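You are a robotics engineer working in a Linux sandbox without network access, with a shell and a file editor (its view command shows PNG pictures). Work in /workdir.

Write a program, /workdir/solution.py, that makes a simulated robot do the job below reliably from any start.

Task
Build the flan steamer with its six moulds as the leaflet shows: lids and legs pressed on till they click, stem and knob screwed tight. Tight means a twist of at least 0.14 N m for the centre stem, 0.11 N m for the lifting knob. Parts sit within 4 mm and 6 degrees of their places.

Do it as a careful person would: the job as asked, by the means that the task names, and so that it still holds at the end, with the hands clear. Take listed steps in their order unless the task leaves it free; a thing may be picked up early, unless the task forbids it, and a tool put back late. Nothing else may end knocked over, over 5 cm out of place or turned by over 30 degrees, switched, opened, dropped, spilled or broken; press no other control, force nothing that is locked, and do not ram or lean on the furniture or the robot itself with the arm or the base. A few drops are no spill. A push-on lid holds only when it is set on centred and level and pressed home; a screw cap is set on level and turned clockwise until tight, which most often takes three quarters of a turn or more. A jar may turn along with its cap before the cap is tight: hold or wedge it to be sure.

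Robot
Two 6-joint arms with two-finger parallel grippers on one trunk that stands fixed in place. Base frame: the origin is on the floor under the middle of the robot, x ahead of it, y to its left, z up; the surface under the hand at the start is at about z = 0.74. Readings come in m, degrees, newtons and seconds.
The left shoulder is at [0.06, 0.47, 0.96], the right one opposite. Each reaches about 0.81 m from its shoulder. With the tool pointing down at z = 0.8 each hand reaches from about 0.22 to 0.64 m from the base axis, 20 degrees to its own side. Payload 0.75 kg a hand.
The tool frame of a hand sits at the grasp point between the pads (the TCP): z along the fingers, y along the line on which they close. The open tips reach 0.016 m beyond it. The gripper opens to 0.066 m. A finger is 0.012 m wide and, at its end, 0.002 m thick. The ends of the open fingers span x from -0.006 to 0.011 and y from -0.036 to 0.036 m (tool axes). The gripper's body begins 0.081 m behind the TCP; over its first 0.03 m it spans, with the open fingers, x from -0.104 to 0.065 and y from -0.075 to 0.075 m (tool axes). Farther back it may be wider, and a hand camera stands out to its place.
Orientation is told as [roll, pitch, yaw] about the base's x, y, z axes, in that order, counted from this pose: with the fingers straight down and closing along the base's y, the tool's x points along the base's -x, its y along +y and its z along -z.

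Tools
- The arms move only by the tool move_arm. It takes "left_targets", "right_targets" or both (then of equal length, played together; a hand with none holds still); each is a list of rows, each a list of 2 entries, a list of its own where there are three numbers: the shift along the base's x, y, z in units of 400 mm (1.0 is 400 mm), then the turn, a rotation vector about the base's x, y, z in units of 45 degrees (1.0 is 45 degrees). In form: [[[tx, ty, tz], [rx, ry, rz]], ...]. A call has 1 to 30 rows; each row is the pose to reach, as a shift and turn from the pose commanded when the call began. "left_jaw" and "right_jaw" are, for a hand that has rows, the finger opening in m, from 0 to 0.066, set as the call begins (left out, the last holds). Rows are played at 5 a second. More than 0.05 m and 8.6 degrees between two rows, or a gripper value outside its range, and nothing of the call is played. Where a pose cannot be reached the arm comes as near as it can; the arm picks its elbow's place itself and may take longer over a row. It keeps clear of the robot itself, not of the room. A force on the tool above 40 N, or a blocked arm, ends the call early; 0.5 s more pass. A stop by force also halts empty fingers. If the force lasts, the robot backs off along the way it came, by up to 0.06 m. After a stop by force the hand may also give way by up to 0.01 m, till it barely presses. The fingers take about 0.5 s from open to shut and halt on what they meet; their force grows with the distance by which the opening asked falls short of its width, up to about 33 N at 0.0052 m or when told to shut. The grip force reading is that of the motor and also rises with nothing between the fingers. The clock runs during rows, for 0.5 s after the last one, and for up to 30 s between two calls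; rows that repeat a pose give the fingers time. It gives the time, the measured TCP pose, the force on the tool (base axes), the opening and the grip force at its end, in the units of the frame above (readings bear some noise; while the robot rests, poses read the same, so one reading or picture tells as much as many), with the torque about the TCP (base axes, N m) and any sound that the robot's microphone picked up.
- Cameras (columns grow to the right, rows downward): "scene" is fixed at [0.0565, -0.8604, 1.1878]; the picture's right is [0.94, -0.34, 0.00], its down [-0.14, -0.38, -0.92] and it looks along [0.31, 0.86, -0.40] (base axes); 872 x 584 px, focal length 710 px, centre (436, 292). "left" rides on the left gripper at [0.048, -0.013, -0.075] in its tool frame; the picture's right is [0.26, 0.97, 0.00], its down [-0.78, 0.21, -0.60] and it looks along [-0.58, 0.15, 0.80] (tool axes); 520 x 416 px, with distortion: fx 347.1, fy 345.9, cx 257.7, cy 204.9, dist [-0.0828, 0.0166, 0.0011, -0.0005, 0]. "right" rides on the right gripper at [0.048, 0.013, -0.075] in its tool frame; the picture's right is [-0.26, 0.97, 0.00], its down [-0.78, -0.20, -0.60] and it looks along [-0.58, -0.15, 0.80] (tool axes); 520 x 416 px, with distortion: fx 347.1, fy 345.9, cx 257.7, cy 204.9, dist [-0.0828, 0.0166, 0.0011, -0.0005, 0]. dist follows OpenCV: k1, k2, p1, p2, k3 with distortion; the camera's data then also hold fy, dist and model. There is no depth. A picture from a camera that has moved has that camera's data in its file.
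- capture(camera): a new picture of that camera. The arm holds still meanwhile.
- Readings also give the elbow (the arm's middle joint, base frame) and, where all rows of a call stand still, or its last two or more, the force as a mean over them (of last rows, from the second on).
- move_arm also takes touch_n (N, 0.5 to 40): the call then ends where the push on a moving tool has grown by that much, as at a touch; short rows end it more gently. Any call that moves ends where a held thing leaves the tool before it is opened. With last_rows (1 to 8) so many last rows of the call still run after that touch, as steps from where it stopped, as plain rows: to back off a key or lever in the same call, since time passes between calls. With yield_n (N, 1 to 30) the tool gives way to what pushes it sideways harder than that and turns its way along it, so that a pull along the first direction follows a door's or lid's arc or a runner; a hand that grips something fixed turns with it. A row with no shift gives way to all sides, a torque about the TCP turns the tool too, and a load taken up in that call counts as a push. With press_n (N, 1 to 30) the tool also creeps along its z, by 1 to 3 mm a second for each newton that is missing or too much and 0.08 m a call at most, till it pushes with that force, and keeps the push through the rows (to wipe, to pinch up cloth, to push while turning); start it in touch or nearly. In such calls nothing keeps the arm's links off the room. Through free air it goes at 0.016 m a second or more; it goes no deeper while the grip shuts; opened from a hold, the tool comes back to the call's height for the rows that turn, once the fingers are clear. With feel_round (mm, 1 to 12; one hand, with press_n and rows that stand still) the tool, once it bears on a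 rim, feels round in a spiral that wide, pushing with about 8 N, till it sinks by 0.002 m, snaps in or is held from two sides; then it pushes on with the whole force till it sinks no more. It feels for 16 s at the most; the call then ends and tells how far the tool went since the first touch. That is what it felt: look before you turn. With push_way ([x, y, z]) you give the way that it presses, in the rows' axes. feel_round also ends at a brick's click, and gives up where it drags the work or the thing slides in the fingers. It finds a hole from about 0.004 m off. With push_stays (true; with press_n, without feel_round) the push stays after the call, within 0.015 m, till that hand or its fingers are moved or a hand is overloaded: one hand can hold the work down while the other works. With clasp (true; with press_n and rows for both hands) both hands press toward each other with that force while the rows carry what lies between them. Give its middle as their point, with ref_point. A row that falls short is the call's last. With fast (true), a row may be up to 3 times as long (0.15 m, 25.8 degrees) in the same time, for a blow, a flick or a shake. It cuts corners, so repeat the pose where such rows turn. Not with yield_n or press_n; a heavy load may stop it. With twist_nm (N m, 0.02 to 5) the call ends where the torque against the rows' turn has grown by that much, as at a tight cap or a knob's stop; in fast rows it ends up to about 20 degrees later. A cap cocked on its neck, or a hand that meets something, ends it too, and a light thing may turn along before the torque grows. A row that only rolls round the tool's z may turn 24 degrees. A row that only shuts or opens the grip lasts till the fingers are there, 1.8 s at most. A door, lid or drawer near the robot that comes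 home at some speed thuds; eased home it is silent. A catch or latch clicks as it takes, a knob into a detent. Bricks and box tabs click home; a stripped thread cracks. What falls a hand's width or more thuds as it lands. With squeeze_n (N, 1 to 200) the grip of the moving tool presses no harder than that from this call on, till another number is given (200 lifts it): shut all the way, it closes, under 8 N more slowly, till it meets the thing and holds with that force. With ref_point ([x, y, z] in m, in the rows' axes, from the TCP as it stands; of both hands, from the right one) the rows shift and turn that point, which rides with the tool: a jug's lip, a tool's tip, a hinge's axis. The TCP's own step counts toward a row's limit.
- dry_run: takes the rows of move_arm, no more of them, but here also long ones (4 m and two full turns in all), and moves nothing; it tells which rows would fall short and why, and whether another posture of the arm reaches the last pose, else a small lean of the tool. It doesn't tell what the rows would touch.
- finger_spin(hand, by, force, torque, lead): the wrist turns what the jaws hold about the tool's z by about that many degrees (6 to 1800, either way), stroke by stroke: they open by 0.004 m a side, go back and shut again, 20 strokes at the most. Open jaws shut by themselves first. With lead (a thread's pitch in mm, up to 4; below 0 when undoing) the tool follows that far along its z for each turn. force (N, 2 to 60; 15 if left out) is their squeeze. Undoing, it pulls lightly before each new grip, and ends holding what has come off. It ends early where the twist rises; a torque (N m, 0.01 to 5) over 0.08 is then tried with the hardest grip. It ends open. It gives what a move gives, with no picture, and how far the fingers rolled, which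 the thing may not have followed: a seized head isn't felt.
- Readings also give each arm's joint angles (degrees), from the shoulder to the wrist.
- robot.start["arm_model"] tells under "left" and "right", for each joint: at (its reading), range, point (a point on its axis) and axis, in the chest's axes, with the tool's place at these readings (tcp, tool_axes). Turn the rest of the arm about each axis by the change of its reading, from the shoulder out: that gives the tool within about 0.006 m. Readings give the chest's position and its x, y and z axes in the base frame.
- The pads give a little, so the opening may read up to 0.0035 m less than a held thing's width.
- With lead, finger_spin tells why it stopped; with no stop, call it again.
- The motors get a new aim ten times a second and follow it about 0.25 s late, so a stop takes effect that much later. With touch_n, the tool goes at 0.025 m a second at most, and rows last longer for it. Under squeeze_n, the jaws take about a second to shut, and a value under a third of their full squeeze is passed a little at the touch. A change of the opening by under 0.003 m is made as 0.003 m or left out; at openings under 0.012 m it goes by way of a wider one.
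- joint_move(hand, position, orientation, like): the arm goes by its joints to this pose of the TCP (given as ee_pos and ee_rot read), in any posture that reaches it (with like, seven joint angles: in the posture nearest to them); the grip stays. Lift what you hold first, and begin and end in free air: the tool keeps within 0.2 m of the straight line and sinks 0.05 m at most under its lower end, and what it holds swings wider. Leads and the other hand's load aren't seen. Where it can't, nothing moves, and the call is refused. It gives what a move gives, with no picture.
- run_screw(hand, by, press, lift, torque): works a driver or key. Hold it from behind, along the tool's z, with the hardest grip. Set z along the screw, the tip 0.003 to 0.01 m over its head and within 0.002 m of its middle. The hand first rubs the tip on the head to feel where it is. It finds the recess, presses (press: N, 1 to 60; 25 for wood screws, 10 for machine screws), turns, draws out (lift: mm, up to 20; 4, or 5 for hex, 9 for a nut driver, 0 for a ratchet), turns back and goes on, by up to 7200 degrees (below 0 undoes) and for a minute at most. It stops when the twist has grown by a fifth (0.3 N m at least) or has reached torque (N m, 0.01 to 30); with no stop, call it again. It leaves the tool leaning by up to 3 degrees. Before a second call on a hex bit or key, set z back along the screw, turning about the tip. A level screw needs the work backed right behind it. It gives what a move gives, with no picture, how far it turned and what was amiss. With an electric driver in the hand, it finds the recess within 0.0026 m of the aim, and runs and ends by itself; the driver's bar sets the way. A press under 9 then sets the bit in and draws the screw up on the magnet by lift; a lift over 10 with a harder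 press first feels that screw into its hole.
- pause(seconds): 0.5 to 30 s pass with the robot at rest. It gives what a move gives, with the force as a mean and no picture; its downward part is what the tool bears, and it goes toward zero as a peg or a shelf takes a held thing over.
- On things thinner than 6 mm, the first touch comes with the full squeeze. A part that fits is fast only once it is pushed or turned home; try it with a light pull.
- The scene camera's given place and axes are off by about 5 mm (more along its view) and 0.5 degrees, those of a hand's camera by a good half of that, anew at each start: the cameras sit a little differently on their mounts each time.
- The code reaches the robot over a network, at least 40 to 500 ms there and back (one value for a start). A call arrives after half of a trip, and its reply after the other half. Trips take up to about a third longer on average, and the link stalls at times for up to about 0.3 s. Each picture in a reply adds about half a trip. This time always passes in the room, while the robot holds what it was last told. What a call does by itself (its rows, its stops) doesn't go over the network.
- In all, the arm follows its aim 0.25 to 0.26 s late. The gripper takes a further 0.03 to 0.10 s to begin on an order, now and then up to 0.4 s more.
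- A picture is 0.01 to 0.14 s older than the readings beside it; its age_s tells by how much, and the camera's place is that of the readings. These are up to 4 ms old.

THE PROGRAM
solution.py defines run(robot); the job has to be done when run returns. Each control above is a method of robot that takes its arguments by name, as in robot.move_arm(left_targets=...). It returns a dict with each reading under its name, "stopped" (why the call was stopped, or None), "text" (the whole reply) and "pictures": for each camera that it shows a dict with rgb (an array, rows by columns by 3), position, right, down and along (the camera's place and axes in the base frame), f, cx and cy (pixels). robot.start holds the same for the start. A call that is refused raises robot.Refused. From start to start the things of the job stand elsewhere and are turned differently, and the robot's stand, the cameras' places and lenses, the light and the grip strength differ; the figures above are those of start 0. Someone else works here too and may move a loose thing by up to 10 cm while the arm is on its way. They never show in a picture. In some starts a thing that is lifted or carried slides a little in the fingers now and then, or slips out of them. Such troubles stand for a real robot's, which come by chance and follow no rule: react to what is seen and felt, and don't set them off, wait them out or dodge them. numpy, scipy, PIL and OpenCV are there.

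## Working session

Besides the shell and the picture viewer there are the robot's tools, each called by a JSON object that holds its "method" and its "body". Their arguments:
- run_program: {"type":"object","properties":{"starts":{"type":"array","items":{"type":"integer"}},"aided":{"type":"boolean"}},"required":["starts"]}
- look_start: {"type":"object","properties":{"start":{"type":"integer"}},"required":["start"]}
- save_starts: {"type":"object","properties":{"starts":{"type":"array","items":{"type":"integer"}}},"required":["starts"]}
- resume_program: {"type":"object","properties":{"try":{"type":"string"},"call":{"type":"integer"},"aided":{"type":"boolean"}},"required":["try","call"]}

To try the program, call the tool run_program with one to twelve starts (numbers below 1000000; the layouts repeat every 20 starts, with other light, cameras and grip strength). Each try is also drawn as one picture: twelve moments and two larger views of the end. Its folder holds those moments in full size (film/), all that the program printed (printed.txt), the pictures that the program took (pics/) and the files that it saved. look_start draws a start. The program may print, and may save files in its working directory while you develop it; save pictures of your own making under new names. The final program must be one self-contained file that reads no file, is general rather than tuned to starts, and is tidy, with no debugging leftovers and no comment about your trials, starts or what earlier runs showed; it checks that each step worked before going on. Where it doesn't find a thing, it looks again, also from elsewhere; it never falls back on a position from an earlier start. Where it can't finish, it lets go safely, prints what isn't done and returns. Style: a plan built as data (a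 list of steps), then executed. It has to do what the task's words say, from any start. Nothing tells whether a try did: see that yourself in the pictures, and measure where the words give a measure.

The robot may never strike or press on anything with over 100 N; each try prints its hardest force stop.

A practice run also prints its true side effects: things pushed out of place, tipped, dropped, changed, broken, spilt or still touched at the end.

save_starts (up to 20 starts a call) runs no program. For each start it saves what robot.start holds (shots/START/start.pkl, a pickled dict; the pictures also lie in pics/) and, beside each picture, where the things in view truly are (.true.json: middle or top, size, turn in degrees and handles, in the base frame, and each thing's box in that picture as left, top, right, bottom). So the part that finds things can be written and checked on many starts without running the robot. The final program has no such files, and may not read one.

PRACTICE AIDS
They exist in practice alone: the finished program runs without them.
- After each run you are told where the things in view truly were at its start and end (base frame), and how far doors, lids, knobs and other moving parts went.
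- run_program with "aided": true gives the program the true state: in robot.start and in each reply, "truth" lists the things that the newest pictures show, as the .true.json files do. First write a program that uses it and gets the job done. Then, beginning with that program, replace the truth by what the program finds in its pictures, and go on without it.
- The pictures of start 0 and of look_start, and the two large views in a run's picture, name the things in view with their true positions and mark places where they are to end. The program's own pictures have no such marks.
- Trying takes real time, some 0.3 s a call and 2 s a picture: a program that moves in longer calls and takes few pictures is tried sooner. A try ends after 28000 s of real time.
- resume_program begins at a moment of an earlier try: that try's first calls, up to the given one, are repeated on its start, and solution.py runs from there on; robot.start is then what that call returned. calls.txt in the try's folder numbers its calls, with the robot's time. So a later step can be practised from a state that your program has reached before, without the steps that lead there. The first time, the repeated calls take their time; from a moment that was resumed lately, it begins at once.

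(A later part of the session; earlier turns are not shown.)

```bash
cd /workdir; cat src/70_job.py
```

```text
# ---------------------------------------------------------------- the work

# Poses of the left hand, mirrored for the right, that look over the table from above everything on it:
# x, y, z, yaw and lean.
SURVEY = [(0.30, 0.15, 0.98, 30, 0), (0.42, 0.22, 0.97, 75, 0), (0.40, 0.10, 0.96, 0, 0), (0.36, 0.12, 0.98, -70, 0),
          (0.28, 0.25, 1.0, 0, -10), (0.47, 0.36, 1.0, 0, 0), (0.46, 0.32, 1.0, -125, 0), (0.28, 0.45, 1.0, 0, -10)]
REST = SURVEY[-1]
SEEN = 0.55  # share of a part's outline that must lie on edges of the picture
NUDGES = MM * np.array([(0, 0, 0), (0, 0, 0), (1.8, 0, 0), (-1.8, 0, 0), (0, 1.5, 0), (0, -1.5, 0)])
WRIST_FRICTION = 0.06
ATTEMPTS = 12


def stirring(pose, top, bottom, radius):
    """Poses that lower the fingertips from top to bottom over a pose while the wrist swings them in circles."""
    steps = np.arange(26) if radius else np.array([0, 3, 22, 25])
    heights = np.interp(steps, (0, 3, 22, 25), (top + 1.5, top - 1.2, top - 2.7, bottom)) * MM
    swings = np.interp(steps, (0, 2, 6, 10, 18, 22), (0, 0.5, 0.5, 1, 1, 0)) * radius * MM / HAND
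    wrist = frame(apply(pose, (0, 0, -HAND)))
    return [wrist @ frame(height * UP, rot_exp(swing * rot_z(step * 45 * DEG)[:, 0])) @ inverse(wrist) @ pose
            for step, height, swing in zip(steps, heights, swings)]


def hand_pose(arm, x, y, z, yaw, lean):
    return frame((x, -SIDE[arm.hand] * y, z), tool_axes(SIDE[arm.hand] * yaw * DEG, lean * DEG))


class Slot:
    """A place for a part, on another part or on the table."""

    def __init__(self, carrier, local):
        self.carrier, self.local = carrier, local

    def pose(self):
        return self.carrier.pose() @ self.local if self.carrier else self.local

    def place(self):
        return self.pose()[:3, 3]


class Builder:
    def __init__(self, robot):
        self.belief = Belief()
        self.arms = [Arm(robot, self.belief, hand) for hand in ("right", "left")]
        self.room = Room(self.belief)
        self.in_work = self.slot = None
        self.attempt = 0

    # -------- moving about

    def nearer_arm(self, point):
        return min(self.arms, key=lambda arm: arm.distance(point))

    def use(self, arm):
        """Lets this arm work, with the other one out of the way."""
        if arm is not self.arm:
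            self.travel(hand_pose(self.arm, *REST))
            self.arm = arm

    def travel(self, goal, opening=None):
        """Takes the hand to a pose, and sets its opening where that is safe."""
        arm = self.arm
        if opening is not None and opening < arm.width - 3 * MM:
            arm.set_jaw(opening, 1)
        arm.follow(Planner(self.room, arm, arm.load).route(goal, arm.width), rest=2)
        if opening is not None and opening > arm.width + 3 * MM:
            arm.set_jaw(opening, 1)

    def rise(self, by):
        arm = self.arm
        arm.go(Planner(self.room, arm).within_reach(shifted(arm.pose(), by * UP)), 0.01, free=False)

    # -------- seeing

    def sight(self, view, parts, sigmas, about=None, need=SEEN, tries=16):
        """Fits parts to a view, allowing that the first, which carries the others, has moved by sigmas.
        Gives the share of their outline that matched, or None if they are not in view."""
        known = self.belief.snapshot()
        parts[0].loosen(sigmas, about)
        share = fit(view, parts, self.room.parts, need, tries)
        if share is None or share < need:
            self.belief.restore(known)
        return share

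    def sight_steamer(self, view, without=None):
        """Follows the steamer, which slides on the table when it is touched."""
        parts = [part for part in self.room.steamer() if part is not without]
        for across, turn, tries in ((2, 1.5, 16), (7, 7, 80), (20, 25, 300)):
            share = self.sight(view, parts, spread(across, 0.3, 0.05, turn), tries=tries)
            if share is None or share >= SEEN:
                return share is not None
        return False

    def find_steamer(self):
        """Looks from high up for the steamer, which someone may have moved."""
        arm, base, parts = self.arm, self.room.base, self.room.steamer()
        was = base.relative()
        self.rise(0.08)
        for pose in Planner(self.room, arm).viewpoints(base.place() + 0.05 * UP, 0.34)[:3]:
            self.travel(pose)
            view = arm.look()
            for shift in [np.zeros(3)] + [rot_z(turn) @ (0.07, 0, 0) for turn in TURNS[::3]]:
                base.put(None, shifted(was, shift), np.zeros(6))
                if (self.sight(view, parts, spread(20, 1.5, 0.2, 25), need=0.65, tries=200) or 0) >= 0.65:
                    return
            base.put(None, was, spread(1, 1, 0.1, 1))
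        raise Trouble("the steamer was not found")

    def sight_load(self, view):
        """Follows the held part, which may have slid between the pads or been twisted in them."""
        part, pads = self.arm.load, self.arm.pose() @ frame((PAD_MIDDLE, 0, 8 * MM))
        known = self.belief.snapshot()
        best = self.sight(view, [part], spread(0.1, 0.1, 0.1, 0.05), need=0.5) or 0
        for sigmas, about, least in (((3 * MM, 0.3 * MM, 4 * MM, 0.3 * DEG, 6 * DEG, 0), pads, 0.5),
                                     (doubt(part.kind, 2.5, 4, 4, 8), None, 0.63)):
            if best < 0.57:
                fitted, need = self.belief.snapshot(), max(least, best + 0.12)
                self.belief.restore(known)
                if (share := self.sight(view, [part], sigmas, about, need, 150) or 0) >= need:
                    best = share
                else:
                    self.belief.restore(fitted)

    def sight_loose(self, view, target):
        """Checks that a part and its neighbours are where they were."""
        for part in sorted(self.room.parts, key=lambda part: norm(part.place() - target.place())):
            tops = apply(part.pose(), part.shape.discs[:, :3])
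            rim = (tops[:, None] + part.shape.discs[:, None, 3:] * np.vstack([np.eye(3)[:2], -np.eye(3)[:2]])).reshape(-1, 3)
            neighbour = (not part.rides_on(self.room.base) and norm(part.place() - target.place()) < 0.16
                         and view.shows(rim).mean() > 0.8)
            if part is target or neighbour:
                share = self.sight(view, [part], doubt(part.kind, 3, 0.3, 0.05, 4), need=0.5, tries=24)
                if (share or 0) < 0.5 if part is target else share is not None and share < 0.33:
                    self.room.forget(part)
                    raise Trouble(f"a {part.kind} is not where it was")

    @contextlib.contextmanager
    def looking_back(self):
        """Work on earlier views sets the arms' readings back; this restores the present ones."""
        try:
            yield self.room
        finally:
            for arm in self.arms:
                arm.tool.read(arm.reading)

    def search(self, kind, spots):
        """Looks closely at one spot after the other, from several sides, till a lost part of the kind is found."""
        missing = len(self.room.lost)
        for spot in spots:
            spot = np.array([*spot[:2], TRAY_Z + 0.015])
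            self.use(self.nearer_arm(spot))
            views = []
            for pose in Planner(self.room, self.arm).viewpoints(spot, 0.26)[:3]:
                self.travel(pose, OPEN)
                views.append(self.arm.look())
                with self.looking_back() as room:
                    room.locate(kind, views, around(spot, 0.15))
                if len(self.room.lost) < missing:
                    return

    def table_spots(self, first):
        """Spots that together cover the table, nearest to a point first."""
        table = MAP[self.room.in_table > 0]
        low, high = table.min(0), table.max(0)
        return sorted((np.array([x, y, TRAY_Z]) for x in np.linspace(low[0] + 0.07, high[0], 3)
                       for y in np.linspace(low[1], high[1], 6)), key=lambda spot: norm(spot - first))

    def survey(self, step):
        """Looks over the table with both hands and finds everything on it."""
        views, higher = [], 0.012 * (self.attempt % 4) * UP
        for arm in self.arms:
            arm.take_aim()
            for yaw in (0, 30, -30):
                arm.go(hand_pose(arm, *REST[:3], yaw, REST[4]), 0.04, rest=2)
                if arm.find_camera():
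                    break
        for arm in self.arms:
            for place in SURVEY:
                arm.go(shifted(hand_pose(arm, *place), higher), 0.04, rest=2)
                views.append(arm.look())
        with self.looking_back() as room:
            if room.base in room.lost:
                room.read_table(views)
                room.calibrate(views)
            room.read_table(views)
            hints = {kind: room.locate(kind, views, room.in_table > -0.2) for kind in COUNTS}
        for part in list(room.lost):
            self.search(part.kind, hints[part.kind])

    # -------- handling a part

    def close_on(self, hold):
        self.arm.set_jaw(0)
        if abs(self.arm.width - hold.width * MM) > 3.5 * MM:
            raise Trouble("the fingers did not close on the part")

    def take(self, part, grip):
        arm, hold = self.arm, HOLDS[part.kind]
        self.in_work = part
        self.travel(shifted(part.pose() @ grip, HOVER * UP), hold.opening * MM)
        self.sight_loose(arm.look(), part)
        arm.go(part.pose() @ grip, 0.012, rest=2)
        if (self.sight(arm.look(), [part], doubt(part.kind, 0.7, 0.2, 0.05, 1), need=0.45) or 0) < 0.3:
            raise Trouble(f"a {part.kind} is not between the fingers")
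        arm.settle(part.pose() @ grip, np.zeros(3), 1.0 * MM)
        self.close_on(hold)
        held = inverse(arm.pose()) @ part.pose()
        held[1, 3] -= apply(held, hold.height * MM * UP)[1]
        part.put(arm.tool, held, doubt(part.kind, 0.6, 0.5, 0.4, 1))
        arm.load = part
        self.slide_nearer(part)
        self.rise(0.025)

    def slide_nearer(self, part):
        """Slides a gripped part toward the arm, as far as there is room, while it is too heavy to lift out there."""
        arm, room, radius = self.arm, self.room, part.shape.radius
        free = (room.gaps(part) > radius + 5 * MM) & (np.abs(room.in_tray) > radius + 0.01) & (room.in_table > 0.03)
        level = shifted(arm.pose(), -8 * MM * UP)
        while arm.burden(arm.tool.q, part)[1] > HEAVY and (allowed := free & around(part.place(), 0.025)).any():
            step = (room.best_spot(allowed, arm.distance(MAP))[:3, 3] - part.place()) * (1, 1, 0)
            if arm.distance(part.place() + step) > arm.distance(part.place()) - 6 * MM:
                break
            level = shifted(level, step)
            arm.go(level, 2.5 * MM, free=False)

    def let_go(self, carrier, local, sigmas):
        arm, part = self.arm, self.arm.load
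        arm.bear_down(0)
        arm.load = None
        arm.set_jaw(HOLDS[part.kind].opening * MM)
        part.put(carrier, local, sigmas)

    def turn_for(self, place):
        return Planner(self.room, self.arm, self.arm.load, lenient=True).best_turn(place)

    def set_down(self, spot):
        """Puts the held part on a free spot."""
        arm, part, turn = self.arm, self.arm.load, self.turn_for(spot)
        self.travel(shifted(spot @ turn @ inverse(part.relative()), 0.025 * UP))
        self.sight_load(arm.look())
        arm.go(shifted(spot @ turn @ inverse(part.relative()), -3 * MM * UP), 0.005, rest=2, free=False)
        self.let_go(None, frame((*part.place()[:2], spot[2, 3]), (spot @ turn)[:3, :3]), doubt(part.kind, 1, 0.3, 0.1, 1))
        self.rise(0.035)
        self.sight_loose(arm.look(), part)

    def handy_spot(self, arm, part):
        """A free spot for a part, well within an arm's reach."""
        room, radius = self.room, part.shape.radius
        gaps = room.gaps(part)
        allowed = ((room.in_table > radius) & (np.abs(room.in_tray) > radius + 0.015) & (gaps > radius + 0.025)
                   & ~around(room.base.place(), 0.13 + radius))
        return room.best_spot(allowed, np.abs(arm.distance(MAP) - 0.42) + 0.2 * norm(MAP - part.place())
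                              - 2 * np.minimum(gaps - radius, 0.06))

    def choices(self, kind):
        """Loose parts of a kind with an arm to take them, best first: the nearer arm, then the part last handled,
        then the side that has more of them, then the nearest."""
        if not self.room.loose(kind):
            self.search(kind, self.table_spots(self.room.last_seen.get(kind, self.room.base.place())))
        parts = self.room.loose(kind)
        if not parts:
            raise DeadEnd(f"no {kind} was found")
        nearer = {part: self.nearer_arm(part.place()) for part in parts}

        def rank(choice):
            part, arm = choice
            return (arm is not nearer[part], part is not self.in_work, -list(nearer.values()).count(arm),
                    arm.distance(part.place()))

        return sorted(itertools.product(parts, self.arms), key=rank)

    def next_move(self, kind, slots):
        """An arm, a part, a grip, and the slot that the grip suits; failing that, a handier spot for the part."""
        for lenient in (False, True):
            for part, arm in self.choices(kind):
                planner = Planner(self.room, arm, part, lenient)
                shared = any(self.nearer_arm(other.place()) is not arm for other in self.room.loose(kind))
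                places = sorted(slots, key=lambda slot: arm.distance(slot.place()), reverse=not shared)
                with contextlib.suppress(Trouble):
                    spot = self.handy_spot(arm, part)
                    places += [Slot(None, spot)] * bool(norm(spot[:3, 3] - part.place()) > 0.03 and kind != "stem")
                for place in places:
                    if (grip := planner.best_grip(part, place.pose())) is not None:
                        return arm, part, grip, place
        raise Trouble(f"there is no way to take a {kind} to its place")

    def fetch(self, kind, slots):
        """Takes up a part of the kind with a grip that suits one of the slots, which it gives."""
        for _ in range(2 + COUNTS[kind]):
            arm, part, grip, place = self.next_move(kind, slots)
            self.use(arm)
            self.take(part, grip)
            if place in slots:
                return place
            self.set_down(place.pose())
        raise Trouble(f"no {kind} can be taken to its place")

    def insert(self, slot):
        """Brings the held part into its place, by sight, and feels and sees that it went in."""
        arm, part = self.arm, self.arm.load
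        hold, planner = HOLDS[part.kind], Planner(self.room, arm, part, lenient=True)

        def goal(height, nudge=np.zeros(3)):
            pose = shifted(slot.pose(), height * MM * UP) @ inverse(part.relative())
            return shifted(pose, rot_z(bearing(pose[:3, 0])) @ nudge)

        def look():
            view = arm.look()
            self.sight_load(view)
            return self.sight_steamer(view)

        def is_below(height):
            off = (part.place() - slot.place()) / MM
            return off[2] < height and norm(off[:2]) < 3.5

        self.travel(planner.within_reach(goal(hold.entries[0] + 22)))
        seen = look()
        for entry in hold.entries:
            depth = max(entry - 6, hold.rest - 1.5)
            inside = (entry + max(depth, hold.rest)) / 2
            for nudge in NUDGES:
                if planner.strain(goal(entry + 4)) == np.inf:
                    raise Trouble(f"the {part.kind} has turned too far in the fingers")
                arm.go(goal(entry + 4), 0.008, free=False)
                if not look() and not seen:
                    self.find_steamer()
                    raise Trouble("the steamer was not where it had been")
                arm.settle(goal(entry + 3, nudge), part.relative()[:3, 3], 0.7 * MM, entry == hold.entries[0])
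                arm.follow(stirring(goal(0, nudge), entry, depth, hold.stir), rest=2, free=False)
                look()
                if arm.clicks or is_below(inside):
                    break
            else:
                raise Trouble(f"the {part.kind} does not go in")
        if depth > hold.rest:
            arm.go(goal(hold.rest - 1.5), 0.003, rest=2, free=False)

    def press(self, most):
        """Pushes down harder and harder till there is a click."""
        arm, top = self.arm, self.arm.pose()[2, 3]
        for force in range(6, 48, 3):
            if arm.clicks or arm.push > most or arm.pose()[2, 3] < top - 6 * MM or not arm.bear_down(force, 2):
                break
        arm.bear_down(0, 4)

    def press_pin(self, leg):
        """Pushes a leg with the fingertips on its shoulder, as it would slide through a grip on its side."""
        arm, hold = self.arm, HOLDS["pin"]
        axes = inverse(leg.pose())[:3, :3] @ arm.pose()[:3, :3]
        turn = bearing(axes[:, 1]) - np.pi / 2
        grip = grip_pose(hold, turn, np.arcsin(axes[:, 2] @ rot_z(turn)[:, 0]))
        arm.go(leg.pose() @ grip, 0.008)
        self.sight_steamer(arm.look())
        arm.settle(leg.pose() @ grip, np.zeros(3), 0.8 * MM)
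        self.close_on(hold)
        self.press(hold.press)
        arm.set_jaw(hold.opening * MM)
        if not arm.clicks:
            raise Trouble("the leg did not click")

    def check_seated(self, part, local):
        """Looks whether a part that was let go sits in its place."""
        view = self.arm.look()
        self.sight_steamer(view, part)
        for sigmas in (np.zeros(6), doubt(part.kind, 4, 4, 6, 4)):
            if (self.sight(view, [part], sigmas, need=0.5, tries=60) or 0) >= 0.5:
                off = inverse(local) @ part.relative()
                if norm(off[:2, 3]) < 2.5 * MM and abs(off[2, 3]) < 2.5 * MM and tilt(off) < 4 * DEG:
                    return
                break
        raise Trouble(f"the {part.kind} does not sit in its place")

    # -------- the kinds of step

    def set_up(self, step):
        """Stands the base where both arms can work on it."""
        room = self.room
        right, left = (arm.distance(MAP) for arm in self.arms)
        allowed = ((room.in_table > 0.05) & (room.in_tray < -0.087) & (room.gaps(room.base) > 0.09)
                   & (MAP[..., 0] > STAND_EDGE[0] + 0.135))
        spot = room.best_spot(allowed, np.maximum(right + 0.03, left) + 3 * np.maximum(np.minimum(left, right) - 0.55, 0))
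        if not self.arm.load:
            self.fetch("base", [Slot(None, spot)])
        self.set_down(spot)
        self.in_work = None

    def open_slots(self, step):
        steamer = self.room.steamer()
        slots = [Slot(carrier, frame(np.multiply(place, MM))) for carrier in steamer if carrier.kind == step.carrier
                 for place in step.places]
        return [slot for slot in slots
                if not any(part.kind == step.kind and norm(part.place() - slot.place()) < 0.012 for part in steamer)]

    def put_on(self, step):
        """Fills the step's places; a part that is to click is pressed home."""
        hold = HOLDS[step.kind]
        while slots := self.open_slots(step):
            if not self.arm.load:
                self.slot = self.fetch(step.kind, slots)
            arm, part = self.arm, self.arm.load
            slot = Slot(self.slot.carrier, self.slot.local @ self.turn_for(self.slot.pose()))
            arm.clicks = 0
            try:
                self.insert(slot)
                if step.click:
                    self.press(hold.press)
            except Trouble:
                if not (step.click and arm.clicks):
                    raise
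            if step.click and not arm.clicks and part.kind != "leg":
                raise Trouble(f"the {part.kind} did not click")
            local = slot.local if step.click else shifted(slot.local, hold.rest * MM * UP)
            self.let_go(slot.carrier, local, doubt(part.kind, 0.6, 0.7, 0.4, 1))
            if step.click and not arm.clicks:
                self.press_pin(part)
            self.rise(0.035)
            if not step.click:
                self.check_seated(part, local)
            self.in_work = None

    def creep(self, need):
        """Turns on in small steps; tells whether the twist rose well over what is needed."""
        arm, twists_felt = self.arm, [0, 0]
        arm.bear_down(9)
        while arm.tool.q[5] < 167 * DEG and len(twists_felt) < 32 and max(twists_felt) < 2 * need:
            arm.roll(3 * DEG, 3 * DEG, 2)
            twists_felt.append(arm.twist - WRIST_FRICTION)
        return max(twists_felt) >= 2 * need or len(twists_felt) >= 32 and sorted(twists_felt)[-2] > 1.4 * need

    def tighten(self, step):
        """Screws a part down, stroke by stroke, bearing on it so that the steamer does not turn along."""
        part, hold = next(part for part in self.room.steamer() if part.kind == step.kind), HOLDS[step.kind]

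        def upright(arm):
            """The grip from straight above that leaves the wrist the longest stroke."""
            stand = frame(part.place(), rot_z(bearing(part.pose()[:, 0])))
            poses = [stand @ grip_pose(hold, turn, 0, 0) for turn in TURNS[::3]]
            return min(poses, key=lambda pose: abs(arm.tool.reading_for(pose)[5] + 140 * DEG))

        self.use(max(self.arms, key=lambda arm: min(arm.tool.reading_for(upright(arm))[2], 40 * DEG)))
        arm = self.arm
        self.travel(Planner(self.room, arm).within_reach(shifted(upright(arm), 0.04 * UP)), hold.opening * MM)
        for stroke in range(12):
            view = arm.look()
            self.sight_steamer(view, part)
            self.sight(view, [part], doubt(part.kind, 0.4, 0.7, 0.3, 6), need=0.5)
            arm.roll(arm.tool.reading_for(upright(arm))[5] - arm.tool.q[5] + 1e-6, 20 * DEG)
            arm.settle(upright(arm), np.zeros(3), 0.7 * MM)
            self.close_on(hold)
            arm.bear_down(9)
            start = arm.tool.q[5]
            tight = not arm.roll(160 * DEG - start, 11 * DEG, twist_nm=0.1) and self.creep(step.twist)
            part.local = part.local @ frame(rotation=rot_z(start - arm.tool.q[5]))
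            part.put(part.parent, part.relative(), doubt(part.kind, 0.4, 0.8, 0.3, 3))
            arm.bear_down(0)
            arm.set_jaw(hold.opening * MM)
            if tight:
                self.rise(0.04)
                return
        raise Trouble(f"the {part.kind} does not get tight")

    # -------- when something goes wrong

    def recover(self):
        """Frees the hand, so that the part in work is taken anew, and finds what has just been lost."""
        arm, part = self.arm, self.in_work
        if arm.has_dropped():
            self.room.forget(part)
            arm.load = None
        elif part and isinstance(part.parent, Part):
            part.put(None, part.pose(), doubt(part.kind, 2, 1, 1, 2))
        if not arm.load:
            arm.set_jaw(arm.width + 0.016)
        self.rise(0.03)
        if arm.load and part.kind not in ("base", "stem"):
            self.set_down(self.handy_spot(arm, part))
        for part in list(self.room.lost):
            if part.kind in self.room.last_seen and not arm.load:
                self.search(part.kind, [self.room.last_seen[part.kind]])

    def carry_out(self, step):
        for self.attempt in range(ATTEMPTS):
            try:
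                return getattr(self, step.action)(step)
            except Trouble as trouble:
                print(f"{step.action} {step.kind}: {trouble}")
            for _ in range(2):
                with contextlib.suppress(Trouble):
                    self.recover()
                    break
        raise DeadEnd(f"{ATTEMPTS} attempts failed")

    def stand_back(self):
        """Sets down whatever is held and takes the hand clear."""
        with contextlib.suppress(Trouble):
            if self.arm.load:
                self.set_down(self.handy_spot(self.arm, self.arm.load))
        with contextlib.suppress(Trouble):
            self.travel(hand_pose(self.arm, *REST))


# ---------------------------------------------------------------- the job, as the leaflet shows it

class Step(NamedTuple):
    action: str  # the method of Builder that does it
    kind: str
    carrier: str = None  # the kind of part that it goes on
    places: list = ()  # its places on each such part, in mm
    click: bool = False
    twist: float = 0.0  # in N m


PLAN = [
    Step("survey", "parts"),
    Step("set_up", "base"),
    Step("put_on", "mould", "base", [seat + 13.6 * UP for seat in SEATS]),
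    Step("put_on", "lid", "mould", [36 * UP], click=True),
    Step("put_on", "leg", "base", [peg + 13 * UP for peg in PEGS], click=True),
    Step("put_on", "shelf", "base", [81 * UP]),
    Step("put_on", "stem", "base", [14.4 * UP]),
    Step("tighten", "stem", twist=0.14),
    Step("put_on", "mould", "shelf", [seat + 3.6 * UP for seat in SEATS]),
    Step("put_on", "lid", "mould", [36 * UP], click=True),
    Step("put_on", "knob", "stem", [147 * UP]),
    Step("tighten", "knob", twist=0.11),
]


def run(robot):
    builder = Builder(robot)
    for number, step in enumerate(PLAN):
        try:
            builder.carry_out(step)
        except DeadEnd as reason:
            print(f"Stopped: {reason}. Not done:", ", ".join(f"{s.action} {s.kind}" for s in PLAN[number:]))
            break
    else:
        print("The steamer is built.")
    builder.stand_back()
```

```bash
cd /workdir; cat src/10_geom.py src/20_shapes.py
```

```text
"""Builds the two-tier flan steamer with both arms.

The parts are found and followed by fitting their edges to the pictures. The same fit learns how
far the arms truly are from their readings. The job itself is the list PLAN at the end.
"""
import contextlib
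import functools
import itertools
from typing import NamedTuple

import cv2
import numpy as np
from scipy.spatial.transform import Rotation

MM = 1e-3
DEG = np.pi / 180
UP = np.array([0.0, 0.0, 1.0])
TABLE_Z = 0.74
TRAY_Z = 0.744


# ---------------------------------------------------------------- frames

def rot_x(a):
    c, s = np.cos(a), np.sin(a)
    return np.array([[1, 0, 0], [0, c, -s], [0, s, c]])


def rot_y(a):
    c, s = np.cos(a), np.sin(a)
    return np.array([[c, 0, s], [0, 1, 0], [-s, 0, c]])


def rot_z(a):
    c, s = np.cos(a), np.sin(a)
    return np.array([[c, -s, 0], [s, c, 0], [0, 0, 1]])


def rot_exp(vector):
    return cv2.Rodrigues(np.array(vector, float))[0]


def rot_log(matrix):
    return Rotation.from_matrix(matrix).as_rotvec()


def turn_onto(a, b):
    """The smallest rotation that takes direction a to direction b."""
    axis = np.cross(a, b)
    return rot_exp(axis / (norm(axis) + 1e-12) * np.arctan2(norm(axis), a @ b))


def frame(p=(0, 0, 0), rotation=np.eye(3)):
    pose = np.eye(4)
    pose[:3, :3], pose[:3, 3] = rotation, p
    return pose


def inverse(pose):
    return frame(-pose[:3, 3] @ pose[:3, :3], pose[:3, :3].T)


def apply(pose, points):
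    return np.asarray(points) @ pose[:3, :3].T + pose[:3, 3]


def shifted(pose, by):
    return frame(by) @ pose


def norm(v):
    return np.linalg.norm(v, axis=-1)


def wrap(angle, period=2 * np.pi):
    return (angle + period / 2) % period - period / 2


def bearing(v):
    return np.arctan2(v[1], v[0])


def tilt(pose):
    return np.arccos(np.clip(pose[2, 2], -1, 1))


def twists(pose):
    """Twists about the base origin for shifts along and turns about a frame's own axes."""
    axes = pose[:3, :3]
    return np.block([[axes, np.cross(pose[:3, 3], axes.T).T], [np.zeros((3, 3)), axes]])


def cross(a, b):
    return a[..., [1, 2, 0]] * b[..., [2, 0, 1]] - a[..., [2, 0, 1]] * b[..., [1, 2, 0]]


def small_move(x):
    return frame(x[:3], rot_exp(x[3:]))


# ---------------------------------------------------------------- arm geometry

SIDE = {"left": -1, "right": 1}
UPPER_ARM = np.array([0.05955, 0.0, 0.3])
FOREARM = 0.3
HAND = 0.1997
FINGERS_DOWN = np.diag([-1.0, 1.0, -1.0])


def tool_axes(yaw, lean=0.0):
    """Fingers down, closing level, camera looking along yaw; lean swings the tips that way."""
    return rot_z(yaw) @ rot_y(-lean) @ FINGERS_DOWN


def forward(shoulder, q):
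    """The tool's pose, and each joint's axis and a point on it."""
    waist = rot_z(q[0])
    elbow = shoulder + waist @ rot_y(q[1]) @ UPPER_ARM
    fore = waist @ rot_y(q[1] + q[2] - np.pi / 2) @ rot_x(q[3])
    wrist = elbow + fore[:, 0] * FOREARM
    hand = fore @ rot_y(q[4]) @ rot_x(q[5])
    axes = np.array([UP, waist[:, 1], waist[:, 1], fore[:, 0], fore[:, 1], hand[:, 0]])
    points = np.array([shoulder, shoulder, elbow, wrist, wrist, wrist])
    return frame(wrist + hand[:, 0] * HAND, hand @ rot_y(np.pi / 2)), axes, points


def joints_for(shoulder, pose):
    """Joint angles for a tool pose, elbow up; the arm is straight where the pose is out of reach."""
    wrist = pose[:3, 3] - pose[:3, 2] * HAND - shoulder
    upper, crook = norm(UPPER_ARM), np.arctan2(UPPER_ARM[0], UPPER_ARM[2])
    cosine = np.clip((wrist @ wrist - upper ** 2 - FOREARM ** 2) / (2 * upper * FOREARM), -1, 1)
    bend = np.arccos(cosine)
    rise = np.arctan2(FOREARM * np.sin(bend), upper + FOREARM * cosine)
    q = [bearing(wrist), np.arctan2(norm(wrist[:2]), wrist[2]) - rise - crook, bend + crook]
    m = (rot_z(q[0]) @ rot_y(q[1] + q[2] - np.pi / 2)).T @ pose[:3, :3] @ rot_y(-np.pi / 2)
    return np.array(q + [np.arctan2(m[1, 0], -m[2, 0]), np.arccos(np.clip(m[0, 0], -1, 1)),
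                         np.arctan2(m[0, 1], m[0, 2])])


# ---------------------------------------------------------------- shapes of the parts

def slices(profile):
    """Radii and heights of discs, at most 15 mm apart, that together bound a turned body."""
    found = {}
    for a, b in zip(profile, profile[1:]):
        for r, z in np.linspace(a[:2], b[:2], 2 + int(abs(b[1] - a[1]) / 15)):
            found[round(z)] = max(r, found.get(round(z), 0))
    return [(r, z) for z, r in found.items() if r > 0]


class Shape:
    """A part made of turned bodies and flat bars, given in mm with the origin under its middle.

    A body is (x, y, profile). The profile runs from the bottom up the outside and down the inside
    as (radius, height, weight); the weight says how well that corner shows as an edge.
    A bar is (bearing, from radius, to radius, half width, bottom, top). An octagon is (radius, height).
    """

    def __init__(self, bodies, bars=(), octagons=()):
        self.octagons = MM * np.array(octagons)
        self.circles = np.array([(x * MM, y * MM, r * MM, z * MM, w)
                                 for x, y, profile in bodies for r, z, w in profile if w])
        self.bands = MM * np.array([(x, y, a[0], a[1], b[0], b[1] + 0.01 * (a[1] == b[1]))
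                                    for x, y, profile in bodies for a, b in zip(profile, profile[1:])])
        self.discs = MM * np.array([(x, y, z, r) for x, y, profile in bodies for r, z in slices(profile)])
        self.bars = [(rot_z(bar[0]), *(MM * np.array(bar[1:]))) for bar in bars]
        self.radius = (norm(self.bands[:, :2]) + self.bands[:, [2, 4]].max(1)).max()
        self.height = self.bands[:, [3, 5]].max()

    def edges(self, eye, step):
        """Points, tangents and weights of the edges seen from eye, hidden ones included."""
        found = []

        def add_line(a, b, weight):
            n = max(2, int(norm(b - a) / step))
            along = (np.arange(n)[:, None] + 0.5) / n
            found.append((a + along * (b - a), np.tile((b - a) / norm(b - a), (n, 1)), np.full(n, weight)))

        for x, y, r, z, weight in self.circles:
            n = max(10, int(2 * np.pi * r / step))
            a = np.arange(n) * 2 * np.pi / n
            found.append((np.c_[x + r * np.cos(a), y + r * np.sin(a), np.full(n, z)],
                          np.c_[-np.sin(a), np.cos(a), np.zeros(n)], np.full(n, weight)))
        for x, y, r0, z0, r1, z1 in self.bands:
            if z1 - z0 < 4 * MM:
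                continue
            cosine = (r0 + (r1 - r0) * (eye[2] - z0) / (z1 - z0)) / norm(eye[:2] - (x, y))
            for sign in (-1, 1) if abs(cosine) < 0.97 else ():
                out = rot_z(bearing(eye[:2] - (x, y)) + sign * np.arccos(cosine))[:, 0]
                add_line((x, y, z0) + out * r0, (x, y, z1) + out * r1, 1.0)
        for turn, start, end, half, _, top in self.bars:
            for y in (-half, half):
                add_line(turn @ (start, y, top), turn @ (end, y, top), 1.0)
        for (r, z), k in itertools.product(self.octagons, range(8)):
            add_line(rot_z((k - 0.5) * 45 * DEG) @ (r, 0, z), rot_z((k + 0.5) * 45 * DEG) @ (r, 0, z), 1.0)
        return [np.concatenate(column) for column in zip(*found)]

    def hides(self, points, eye, skip=0.8 * MM):
        """Which of the points this part hides from eye."""
        ray = eye - points
        ray /= norm(ray)[:, None]
        ray[np.abs(ray[:, 2]) < 1e-6, 2] = 1e-6
        x, y, r0, z0, r1, z1 = self.bands.T[:, :, None]
        t0, t1 = (z0 - points[:, 2]) / ray[:, 2], (z1 - points[:, 2]) / ray[:, 2]
        near, far = np.maximum(np.minimum(t0, t1), skip), np.maximum(t0, t1)
        slope = (r1 - r0) / (z1 - z0)
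        dx, dy, r, dr = points[:, 0] - x, points[:, 1] - y, r0 + slope * (points[:, 2] - z0), slope * ray[:, 2]
        a = ray[:, 0] ** 2 + ray[:, 1] ** 2 - dr ** 2 + 1e-12
        b = dx * ray[:, 0] + dy * ray[:, 1] - r * dr
        gaps = np.array([np.hypot(dx + t * ray[:, 0], dy + t * ray[:, 1]) - (r + t * dr)
                         for t in (near, far, np.clip(-b / a, near, far))])
        hidden = ((far > near) & (gaps.min(0) < -0.02 * MM) & (gaps.max(0) > -0.02 * MM)).any(0)
        for turn, _, end, half, bottom, top in self.bars:
            for z in (bottom, top):
                t = (z - points[:, 2]) / ray[:, 2]
                hit = (points + t[:, None] * ray) @ turn
                hidden |= (t > skip) & (hit[:, 0] > 0) & (hit[:, 0] < end) & (np.abs(hit[:, 1]) < half)
        return hidden


SPOKES = [k * 120 * DEG for k in range(3)]
PEGS = [rot_z(a) @ (68, 0, 0) for a in SPOKES]
SEATS = [rot_z(a) @ (-52, 0, 0) for a in SPOKES]


def spider(z, hub, spoke_end):
    """The base or the shelf: three seats and three spokes whose underside lies at z."""
    seat = [(0, z, 0), (26, z, 0.4), (26.1, z + 10, 1), (24, z + 10, 0), (23, z + 9, 0.4),
            (23, z + 3.6, 0.7), (0, z + 3.6, 0)]
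    bodies = [(0, 0, hub)] + [(*p[:2], spoke_end) for p in PEGS] + [(*p[:2], seat) for p in SEATS]
    bars = [(a, 13, 60, 5, z, z + 3) for a in SPOKES] + [(a + np.pi, 13, 26, 5, z, z + 3) for a in SPOKES]
    return Shape(bodies, bars)


SHAPES = {
    "base": spider(10, [(0, 10, 0), (12, 10, 0), (12, 13, 0), (2.9, 13, 0.6), (2.9, 26, 0), (2, 27, 0.3), (0, 27, 0)],
                   [(0, 0, 0), (7.8, 0, 0), (7.8, 10, 0), (9, 10, 0), (9.1, 13, 1), (2.9, 13, 0.6), (2.9, 21, 0.3),
                    (2, 22, 0), (0, 22, 0)]),
    "shelf": spider(0, [(6.5, 0, 0), (11, 0, 0), (11, 3, 0.3), (11, 24, 1), (8, 24, 0), (6.5, 22.6, 0.7), (6.5, 0, 0)],
                    [(3.5, 0, 0), (9, 0, 0.5), (9, 6, 1), (5, 6, 0.4), (3.5, 4.3, 0.6), (3.5, 0, 0)]),
    "mould": Shape([(0, 0, [(0, 0, 0), (20, 0, 0), (21.7, 3, 0.4), (27, 35, 0), (27.1, 42, 1), (24.2, 42, 1),
                            (19.2, 4.5, 0.4), (0, 4.5, 0)])]),
    "lid": Shape([(0, 0, [(0, 0, 0), (30.5, 0, 0.8), (30.5, 8, 1), (8.5, 10, 0.5), (9, 20.5, 0.6), (7.5, 22, 0),
                          (0, 22, 0)])]),
    "leg": Shape([(0, 0, [(0, 0, 0), (7, 0, 1), (7, 68, 1), (2.9, 68, 0.4), (2.9, 76, 0.3), (2, 77, 0), (0, 77, 0)])]),
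    "stem": Shape([(0, 0, [(0, 0, 0), (6, 0, 1), (6, 92, 0), (11.8, 92, 1), (11.8, 144, 1), (2.8, 144, 0.4),
                           (2.8, 154, 0.3), (0, 154, 0)])]),
    "knob": Shape([(0, 0, [(0, 0, 0), (10.5, 0, 0.5), (10.5, 14.5, 0), (18.4, 14.5, 0), (18.4, 18, 0), (18.4, 21, 0),
                           (18.4, 24, 0), (0, 28, 0)])], octagons=[(20, 14.5), (20, 24)]),
}


# Corners of the near and the far finger as the right camera sees them, in mm from the pad's plane:
# the first four are its outline round the tip, the rest its mount.
FINGERS = MM * np.array([
    [(15.7, 14.3, -16.1), (9.2, 0.1, 16.6), (-1.5, 0.2, 17.2), (-20.6, 5.3, -41.4),
     (24, 8, -39), (26, 30, -40), (16, 36, -53), (-10, 30, -60), (-22, 4, -60)],
    [(15.3, -13.3, -15.3), (8.8, 0.4, 16.5), (-1.7, 0.1, 17.1), (-17.8, -3.3, -35.2),
     (20, -1, -35), (22, -32, -33), (17, -40, -42), (-10, -30, -70), (-22, -2, -70)]])
PAD_MIDDLE = 3 * MM
TIP = 17 * MM
```

```bash
cd /workdir; cat src/40_arm.py src/60_planning.py
```

```text
# ---------------------------------------------------------------- the arms

OPEN = 0.066
HEAVY = 1.4  # load on the shoulder, in kg m, that it lifts with ease
STIFFNESS = np.array([2.4, 5.0, 5.0, 2.4, 2.4, 1.0]) / DEG
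LEAD = DEG * np.array([[-0.13, -0.45, -0.35, -0.12, -0.22, -0.18], [0.13, 0.42, 0.2, 0.12, 0.2, 0.18]])
LEAD_PER_LOAD = DEG * np.array([[0, -2.28, -0.88, 0, 0, 0], [0, -0.77, -0.33, 0, 0, 0]])


class Trouble(Exception):
    """A step did not go as planned."""


class DeadEnd(Exception):
    """Trying again would not help."""


def read_pose(reply, hand):
    turn = Rotation.from_euler("xyz", reply[hand + "_ee_rot"], degrees=True).as_matrix()
    return frame(reply[hand + "_ee_pos"], turn @ FINGERS_DOWN)


def line(a, b, step, angle=7.5 * DEG):
    """Poses on the straight way from a to b, b included."""
    turn = rot_log(b[:3, :3] @ a[:3, :3].T)
    n = max(1, int(np.ceil(max(norm(b[:3, 3] - a[:3, 3]) / step, norm(turn) / angle))))
    return [frame(a[:3, 3] + k / n * (b - a)[:3, 3], rot_exp(k / n * turn) @ a[:3, :3]) for k in range(1, n + 1)]


class Arm:
    """Moves one hand to true poses, leading each joint by its friction and sag."""

    def __init__(self, robot, belief, hand):
        start = robot.start
        self.robot, self.belief, self.hand = robot, belief, hand
        self.shoulder = np.array(start["arm_model"][hand]["point"][1]) + start["chest position"]
        self.tool = Tool(belief, self.shoulder)
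        self.camera = Node(belief, self.tool, np.eye(4), spread(2.5, 3.0, 0.25, 0.25))
        self.aim = read_pose(start, hand)
        self.lead_trim = np.zeros((2, 6))
        self.load = None
        self.clicks = 0
        self.note(start)

    def note(self, reply):
        self.reading = reading = read_pose(reply, self.hand)
        self.width = reply[self.hand + "_grip_width"]
        self.push = reply[self.hand + "_force"][2]
        self.twist = -reading[:3, 2] @ reply[self.hand + "_moment"]
        self.tool.read(reading)

    def ask(self, control, **arguments):
        """Calls the robot, and counts the clicks that it heard meanwhile."""
        try:
            reply = getattr(self.robot, control)(**arguments)
        except self.robot.Refused as refusal:
            raise Trouble(f"{control} was refused: {refusal}") from None
        self.clicks += any(row.startswith("heard") and ("snap" in row or "click" in row)
                           for row in reply["text"].splitlines())
        return reply

    def pose(self):
        return self.tool.pose()

    def distance(self, point):
        return norm((point - self.shoulder)[..., :2])

    def has_dropped(self):
        return self.load is not None and self.width < 0.5 * HOLDS[self.load.kind].width * MM

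    def burden(self, q, part):
        """The load on the joints with a part in the hand."""
        return self.tool.load(q, HOLDS[part.kind].weight if part else 0)

    def lead(self, q):
        """How far the aim must be from each joint for it to move down (row 0) or up (row 1)."""
        return self.lead_trim + LEAD + LEAD_PER_LOAD * self.burden(q, self.load)

    def joint_aim(self):
        return joints_for(self.shoulder, self.aim)

    def aim_to_push(self, force):
        """The joint aim that pushes straight down with about this force from where the arm is."""
        pose, axes, points = forward(self.shoulder, self.tool.q)
        bend = force * (axes * cross(pose[:3, 3] - points, -UP)).sum(1) / STIFFNESS
        low, high = self.lead(self.tool.q)
        return self.tool.q + np.clip((low + high) / 2 + 3 * bend, low, high) + bend

    def take_aim(self):
        """Gives the arm an absolute aim where it is, so that the aim is known again."""
        pose = forward(self.shoulder, self.aim_to_push(0))[0]
        angles = Rotation.from_matrix(pose[:3, :3] @ FINGERS_DOWN).as_euler("xyz", degrees=True)
        self.aim = forward(self.shoulder, self.tool.q)[0]
        with contextlib.suppress(Trouble):
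            self.note(self.ask("joint_move", hand=self.hand, position=pose[:3, 3].tolist(), orientation=angles.tolist()))
            self.aim = pose

    def send(self, poses, **options):
        """Plays commanded poses as rows. Gives False if the robot stopped early."""
        for first in range(0, len(poses), 30):
            batch = poses[first:first + 30]
            options[self.hand + "_targets"] = [[((p - self.aim)[:3, 3] / 0.4).tolist(),
                                                (rot_log(p[:3, :3] @ self.aim[:3, :3].T) / (45 * DEG)).tolist()]
                                               for p in batch]
            reply = self.ask("move_arm", **options)
            self.note(reply)
            self.aim = batch[-1]
            if reply["stopped"] or "out of reach" in reply["text"]:
                self.take_aim()
                return False
        return True

    def play(self, aims, **options):
        poses = [self.aim]
        for aim in aims:
            poses += line(poses[-1], forward(self.shoulder, aim)[0], 0.048, 8.3 * DEG)
        return self.send(poses[1:], **options)

    def bear_down(self, force, rows=3):
        return self.play(np.linspace(self.joint_aim(), self.aim_to_push(force), rows + 1)[1:])

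    def roll(self, by, step, rest=0, **options):
        """Turns the last joint alone."""
        poses = [self.aim @ frame(rotation=rot_z(a)) for a in np.linspace(0, by, 1 + int(np.ceil(abs(by) / step)))[1:]]
        return self.send(poses + poses[-1:] * rest, **options)

    def set_jaw(self, opening, rows=2):
        self.send([self.aim] * rows, **{self.hand + "_jaw": float(min(opening, OPEN))})

    def follow(self, poses, rest=1, free=True, **options):
        """Takes the tool through true poses, one a row. In free air it learns from where it comes to rest."""
        path = [self.tool.q]
        for q in map(self.tool.reading_for, poses):
            # Under a heavy load the shoulder jams if its aim runs far ahead.
            climb = np.interp(self.burden(path[-1], self.load)[1], (1.2, 1.32, HEAVY, 1.5), (7, 2, 0.7, 0.3)) * DEG
            path += list(np.linspace(path[-1], q, 2 + int(max(0, path[-1][1] - q[1]) / climb))[1:])
        aims, at, bias, way = [], self.tool.q, self.joint_aim() - self.tool.q, np.zeros(6)
        for q in path[1:]:
            low, high = self.lead(q)
            moving = np.abs(q - at) > 0.025 * DEG
            way = np.where(moving, np.sign(q - at), way)
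            lead = np.select([way > 0, way < 0], [high, low], np.clip(bias, 0.75 * low + 0.25 * high, 0.25 * low + 0.75 * high))
            if not aims and np.abs(lead - bias).max() > 0.3 * DEG:
                aims.append(at + bias + 0.8 * (lead - bias))
            at = np.where(moving, q, at)
            aims.append(at + lead)
        done = self.play(aims + aims[-1:] * rest, **options)
        if self.has_dropped() or not done:
            raise Trouble("a part slipped out" if self.has_dropped() else "a move was stopped")
        if free:
            miss = np.clip(path[-1] - self.tool.q, -0.25 * DEG, 0.25 * DEG)
            self.lead_trim = 0.75 * self.lead_trim + 0.35 * miss * [way < 0, way > 0]

    def go(self, pose, step=0.02, **options):
        """A straight move of the tool."""
        self.follow(line(self.pose(), pose, step), **options)

    def settle(self, pose, point, within, free=True):
        """Moves to a pose again and again till a point of the tool is this near to its place."""
        for _ in range(6):
            miss = apply(self.pose(), point) - apply(pose, point)
            if norm(miss[:2]) < within and abs(miss[2]) < 1.5 * MM:
                return
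            self.go(pose, 0.01, free=free)

    def finger_corners(self):
        spans = np.array([[[0, self.width / 2, 0]], [[0, -self.width / 2, 0]]])
        return (FINGERS + spans) * (1, SIDE[self.hand], 1)

    def picture(self):
        return self.ask("capture", camera=self.hand)["pictures"][self.hand]

    def look(self):
        """A new view from the hand's camera, without the fingers."""
        view = View(self.picture(), self.camera, self.width).recalled()
        for corners in self.finger_corners():
            outer = corners[0] + 0.6 * (corners[0] - corners[1])
            for piece in (np.vstack([corners[:4], outer, corners[-2:]]), corners[3:]):
                hull = cv2.convexHull(view.project(piece, self.camera.relative()).round().astype(np.int32))
                cv2.fillConvexPoly(view.clear, hull, 0)
                cv2.polylines(view.clear, [hull], True, 0, 9)
        return view

    def find_camera(self):
        """Learns where the camera sits from the outline of the open fingers; tells if they were seen."""
        picture = self.picture()
        self.camera.local = inverse(self.reading) @ picture_pose(picture)
        points, tangents = [], []
        for corners in self.finger_corners():
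            for a, b, n in zip(corners, corners[1:], (30, 6, 40)):
                points.append(a + np.linspace(0.1, 0.9, n)[:, None] * (b - a))
                tangents.append(np.tile((b - a) / norm(b - a), (n, 1)))
        lines = np.vstack(points), np.vstack(tangents), np.ones(152)
        return fit_outlines(View(picture, self.camera, self.width), lambda: {self.tool: lines}, 0.8, 40) > 0.8


# ---------------------------------------------------------------- grips and ways

class Hold(NamedTuple):
    """How a kind of part is held and put in its place. Lengths are in mm."""
    height: float  # middle of the pads' contact on the part's axis
    depth: float  # how far the fingertips reach past it
    lowest: float  # the fingertips stay above this height of the part
    width: float  # opening when it is held
    opening: float  # opening to take it and to let it go
    entries: tuple = (0,)  # heights over its place at which it must find its way in
    rest: float = 0  # height over its place at which it lies before it is pressed or screwed
    stir: float = 1  # radius of the circles in which it feels for its way in
    grip_turns: int = 24  # turns in which it can be taken
    place_turns: int = 24  # turns in which it fits its place
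    easy_lean: float = 15  # lean of the hand, in degrees, that does it little harm
    press: float = 37  # the most that it is pushed with to make it click, in N as read
    weight: float = 0.06  # as the joints feel it, in kg


HOLDS = {
    "base": Hold(21, 5.5, 15.5, 5, 22, place_turns=3, easy_lean=25, weight=0.6),
    "mould": Hold(38, 12, 10, 51, 66, (6.5,), stir=0, easy_lean=30, weight=0.12),
    "lid": Hold(16.5, 4.5, 12, 16, 34, (6,), 1.5, stir=2.5, weight=0.02),
    "leg": Hold(60, 10, 40, 12.5, 28, (9,), 1.3, press=18),
    "pin": Hold(73, 3.5, 69, 4.5, 28),
    "shelf": Hold(16, 8, 7.5, 21.6, 36, (9,), place_turns=3, weight=0.6),
    "stem": Hold(124, 12, 100, 22.8, 40, (90.5, 12.5), 3.4, easy_lean=10, weight=0.13),
    "knob": Hold(19, 7, 9, 38.5, 54, (11,), 6, stir=2.5, grip_turns=8),
}
TURNS = np.arange(24) * 15 * DEG
LEANS = DEG * np.array(sorted({sign * a for a in (0, 4, 8, 12, 16, 20, 25, 30, 36, 42, 48, 54, 60) for sign in (1, -1)},
                              key=abs))
STAND_EDGE = (0.165, 0.845)  # x and z of the upper front edge of the robot's own stand
HOVER = 0.045
LEAST_BEND = 33 * DEG


def grip_pose(hold, turn, lean, off_axis=PAD_MIDDLE):
    """The tool's pose in the frame of the part that it holds."""
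    axes = tool_axes(turn, lean)
    height = max(hold.height, hold.lowest + hold.depth * np.cos(lean) + 6 * abs(np.sin(lean)))
    return frame(height * MM * UP - axes @ (off_axis, 0, TIP - hold.depth * MM), axes)


def hand_points(opening):
    """Points on the fingers, the gripper's body and the camera, in the tool frame."""
    points = [(48 + x, y, -62) for x in (-12, 12) for y in (-25, -10, 10, 25)]
    for z in (17, 11, 4, -4, -14, -24, -35, -47, -60, -72):
        back, front, thick = (np.interp(-z, (-17, 16, 35, 60), sizes)
                              for sizes in ((-2.5, -13, -20, -22), (10, 16, 23, 26), (3, 15, 32, 42)))
        points += [(x, side * (opening / MM / 2 + y), z) for x in np.linspace(back, front, 3)
                   for y in np.linspace(0, thick, 3) for side in (1, -1)]
    points += [(x, y, z) for i, x in enumerate(np.linspace(-104, 65, 12)) for j, y in enumerate(np.linspace(-75, 75, 11))
               for z in ((-81, -111, -160) if i in (0, 11) or j in (0, 10) else (-81,))]
    return MM * np.array(points)


def part_points(part):
    """Points on a held part, in the tool frame."""
    ring = np.array([rot_z(a)[:, 0] for a in TURNS[::3]])
    discs = part.shape.discs
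    return apply(part.relative(), (discs[:, None, :3] + discs[:, None, 3:] * ring).reshape(-1, 3))


def column_gap(points, columns, most):
    """The least distance from the points to the columns, up to most."""
    reach = columns[:, 3:] + most
    columns = columns[(columns[:, :3] + reach > points.min(0)).all(1) & (columns[:, :2] - reach < points.max(0)[:2]).all(1)]
    points = points[points[:, 2] < columns[:, 2].max(initial=0) + most]
    beside = np.hypot(points[:, :1] - columns[:, 0], points[:, 1:2] - columns[:, 1]) - columns[:, 3]
    above = points[:, 2:] - columns[:, 2]
    return np.where((beside > 0) & (above > 0), np.hypot(beside, above), np.maximum(beside, above)).min(initial=most)


class Planner:
    """Judges poses and ways of one arm, as the room is now, leaving one part out of account.
    A lenient one accepts a straighter arm and narrower gaps."""

    def __init__(self, room, arm, without=None, lenient=False):
        self.arm = arm
        self.least_bend, self.least_gap = (LEAST_BEND - 9 * DEG, 0.5 * MM) if lenient else (LEAST_BEND, 3 * MM)
        self.leaflet, self.leaflet_half = inverse(room.leaflet[0]), room.leaflet[1] + 0.01
        rims = MAP[::3, ::3][np.abs(room.in_tray[::3, ::3]) < 3.5 * MM]
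        self.columns = np.vstack([room.columns(without), np.c_[rims[:, :2], np.tile((0.752, 0.004), (len(rims), 1))],
                                  (*arm.shoulder[:2], 1.0, 0.08)])

    def clearance(self, pose, points, most=0.03):
        _, _, joints = forward(self.arm.shoulder, joints_for(self.arm.shoulder, pose))
        forearm = np.linspace(joints[2], joints[3], 8)[3:] - 0.045 * UP
        points = np.vstack([apply(pose, points), forearm])
        ahead, aside, up = apply(self.leaflet, points).T
        to_leaflet = np.max([0.42 * up - 0.91 * ahead, np.abs(aside) - self.leaflet_half, up - 0.28], 0).min()
        to_stand = (points[:, ::2] - STAND_EDGE).max(1).min()
        return min(column_gap(points, self.columns, most), to_leaflet, to_stand, points[:, 2].min() - TRAY_Z + 5 * MM)

    def strain(self, pose):
        """How awkward a pose is for the arm; infinite if it cannot work there."""
        q = self.arm.tool.reading_for(pose) / DEG
        if not (self.least_bend / DEG < q[2] < 155 and abs(q[3]) < 75 and 10 < q[4] < 118 and abs(q[5]) < 160):
            return np.inf
        return 0.15 * (q[5] / 90) ** 2 + 0.3 * (q[3] / 45) ** 2 + (max(0, 45 - q[2]) / 14) ** 2

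    def cost(self, pose, points, rise):
        """Strain at the pose and above it, plus a cost for coming near to things."""
        strain = max(self.strain(pose), self.strain(shifted(pose, rise * UP)))
        gap = self.clearance(pose, points, 0.014) if strain < np.inf else 0
        return strain + 3 * (1 - gap / 0.014) ** 2 if gap > self.least_gap else np.inf

    def place_costs(self, kind, place, grip):
        """The cost of putting a part on its place in each of TURNS."""
        hold = HOLDS[kind]
        points, rise = hand_points(hold.opening * MM), (hold.entries[0] + 12) * MM
        return np.array([self.cost(place @ frame(rotation=rot_z(turn)) @ grip, points, rise) for turn in TURNS])

    def best_grip(self, part, place):
        """The best grip that takes the part to its place, or None."""
        hold, pose = HOLDS[part.kind], part.pose()
        points, best = hand_points(hold.opening * MM), (np.inf, None)
        for lean in LEANS:
            least = (lean / DEG / hold.easy_lean) ** 2 * (1 if lean > 0 else 1.5)
            if least > best[0]:
                continue
            there = self.place_costs(part.kind, place, grip_pose(hold, 0, lean))
            there = least + np.tile(there.reshape(hold.place_turns, -1).min(0), hold.place_turns)
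            for k in range(0, 24, 24 // hold.grip_turns):
                grip = grip_pose(hold, TURNS[k], lean)
                if there[k] < best[0]:
                    best = min(best, (there[k] + self.cost(pose @ grip, points, HOVER), grip), key=lambda entry: entry[0])
        return best[1]

    def best_turn(self, place):
        """The turn on its place that suits the held part best."""
        part = self.arm.load
        every = 24 // HOLDS[part.kind].place_turns
        costs = self.place_costs(part.kind, place, inverse(part.relative()))[::every]
        if costs.min() == np.inf:
            raise Trouble(f"the {part.kind} cannot be put there as it is held")
        return frame(rotation=rot_z(TURNS[::every][costs.argmin()]))

    def within_reach(self, pose):
        """The pose with the fingers swung outward as far as the arm needs to get there."""
        axis = -rot_z(bearing(pose[:3, 3] - self.arm.shoulder))[:, 1]
        for lean in np.arange(0, 60, 2) * DEG:
            leaned = frame(pose[:3, 3], rot_exp(axis * lean) @ pose[:3, :3])
            if self.arm.tool.reading_for(leaned)[2] > LEAST_BEND - 2 * DEG:
                return leaned
        raise Trouble("a place is out of reach")

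    def route(self, goal, opening):
        """Poses up from here, across as low as is safe, and down to the goal."""
        arm, here = self.arm, self.arm.pose()
        points = np.vstack([hand_points(opening)] + ([part_points(arm.load)] if arm.load else []))
        for level in np.arange(0.80, 1.03, 0.0125):
            ends = [self.within_reach(shifted(pose, max(0, level - apply(pose, points)[:, 2].min()) * UP))
                    for pose in (here, goal)]
            a, b = (joints_for(arm.shoulder, end) for end in ends)
            rows = 2 + int(max(np.abs(b - a).max() / (7 * DEG), norm((ends[1] - ends[0])[:3, 3]) / 0.03))
            across = [forward(arm.shoulder, q)[0] for q in np.linspace(a, b, rows)]
            if all(self.clearance(pose, points) > 0.018 for pose in across):
                return line(here, ends[0], 0.03) + across + line(ends[1], goal, 0.025)
        raise Trouble("there is no free way")

    def viewpoints(self, point, distance):
        """Free poses from which the hand's camera sees a point, from different sides, best first."""
        arm, points, found = self.arm, hand_points(OPEN), []
        camera = arm.camera.local
        for turn, lean in itertools.product(TURNS, (-15 * DEG, 0, 20 * DEG)):
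            axes = tool_axes(turn, lean)
            pose = frame(point - axes @ (camera[:3, 3] + distance * camera[:3, 2]), axes)
            if self.strain(pose) < np.inf and pose[2, 3] > 0.83 and self.clearance(pose, points) > 0.02:
                found.append((self.strain(pose) + lean, turn, pose))
        chosen = []
        for _, turn, pose in sorted(found, key=lambda entry: entry[0]):
            if all(abs(wrap(turn - other)) > 55 * DEG for other, _ in chosen):
                chosen.append((turn, pose))
        return [pose for _, pose in chosen]
```

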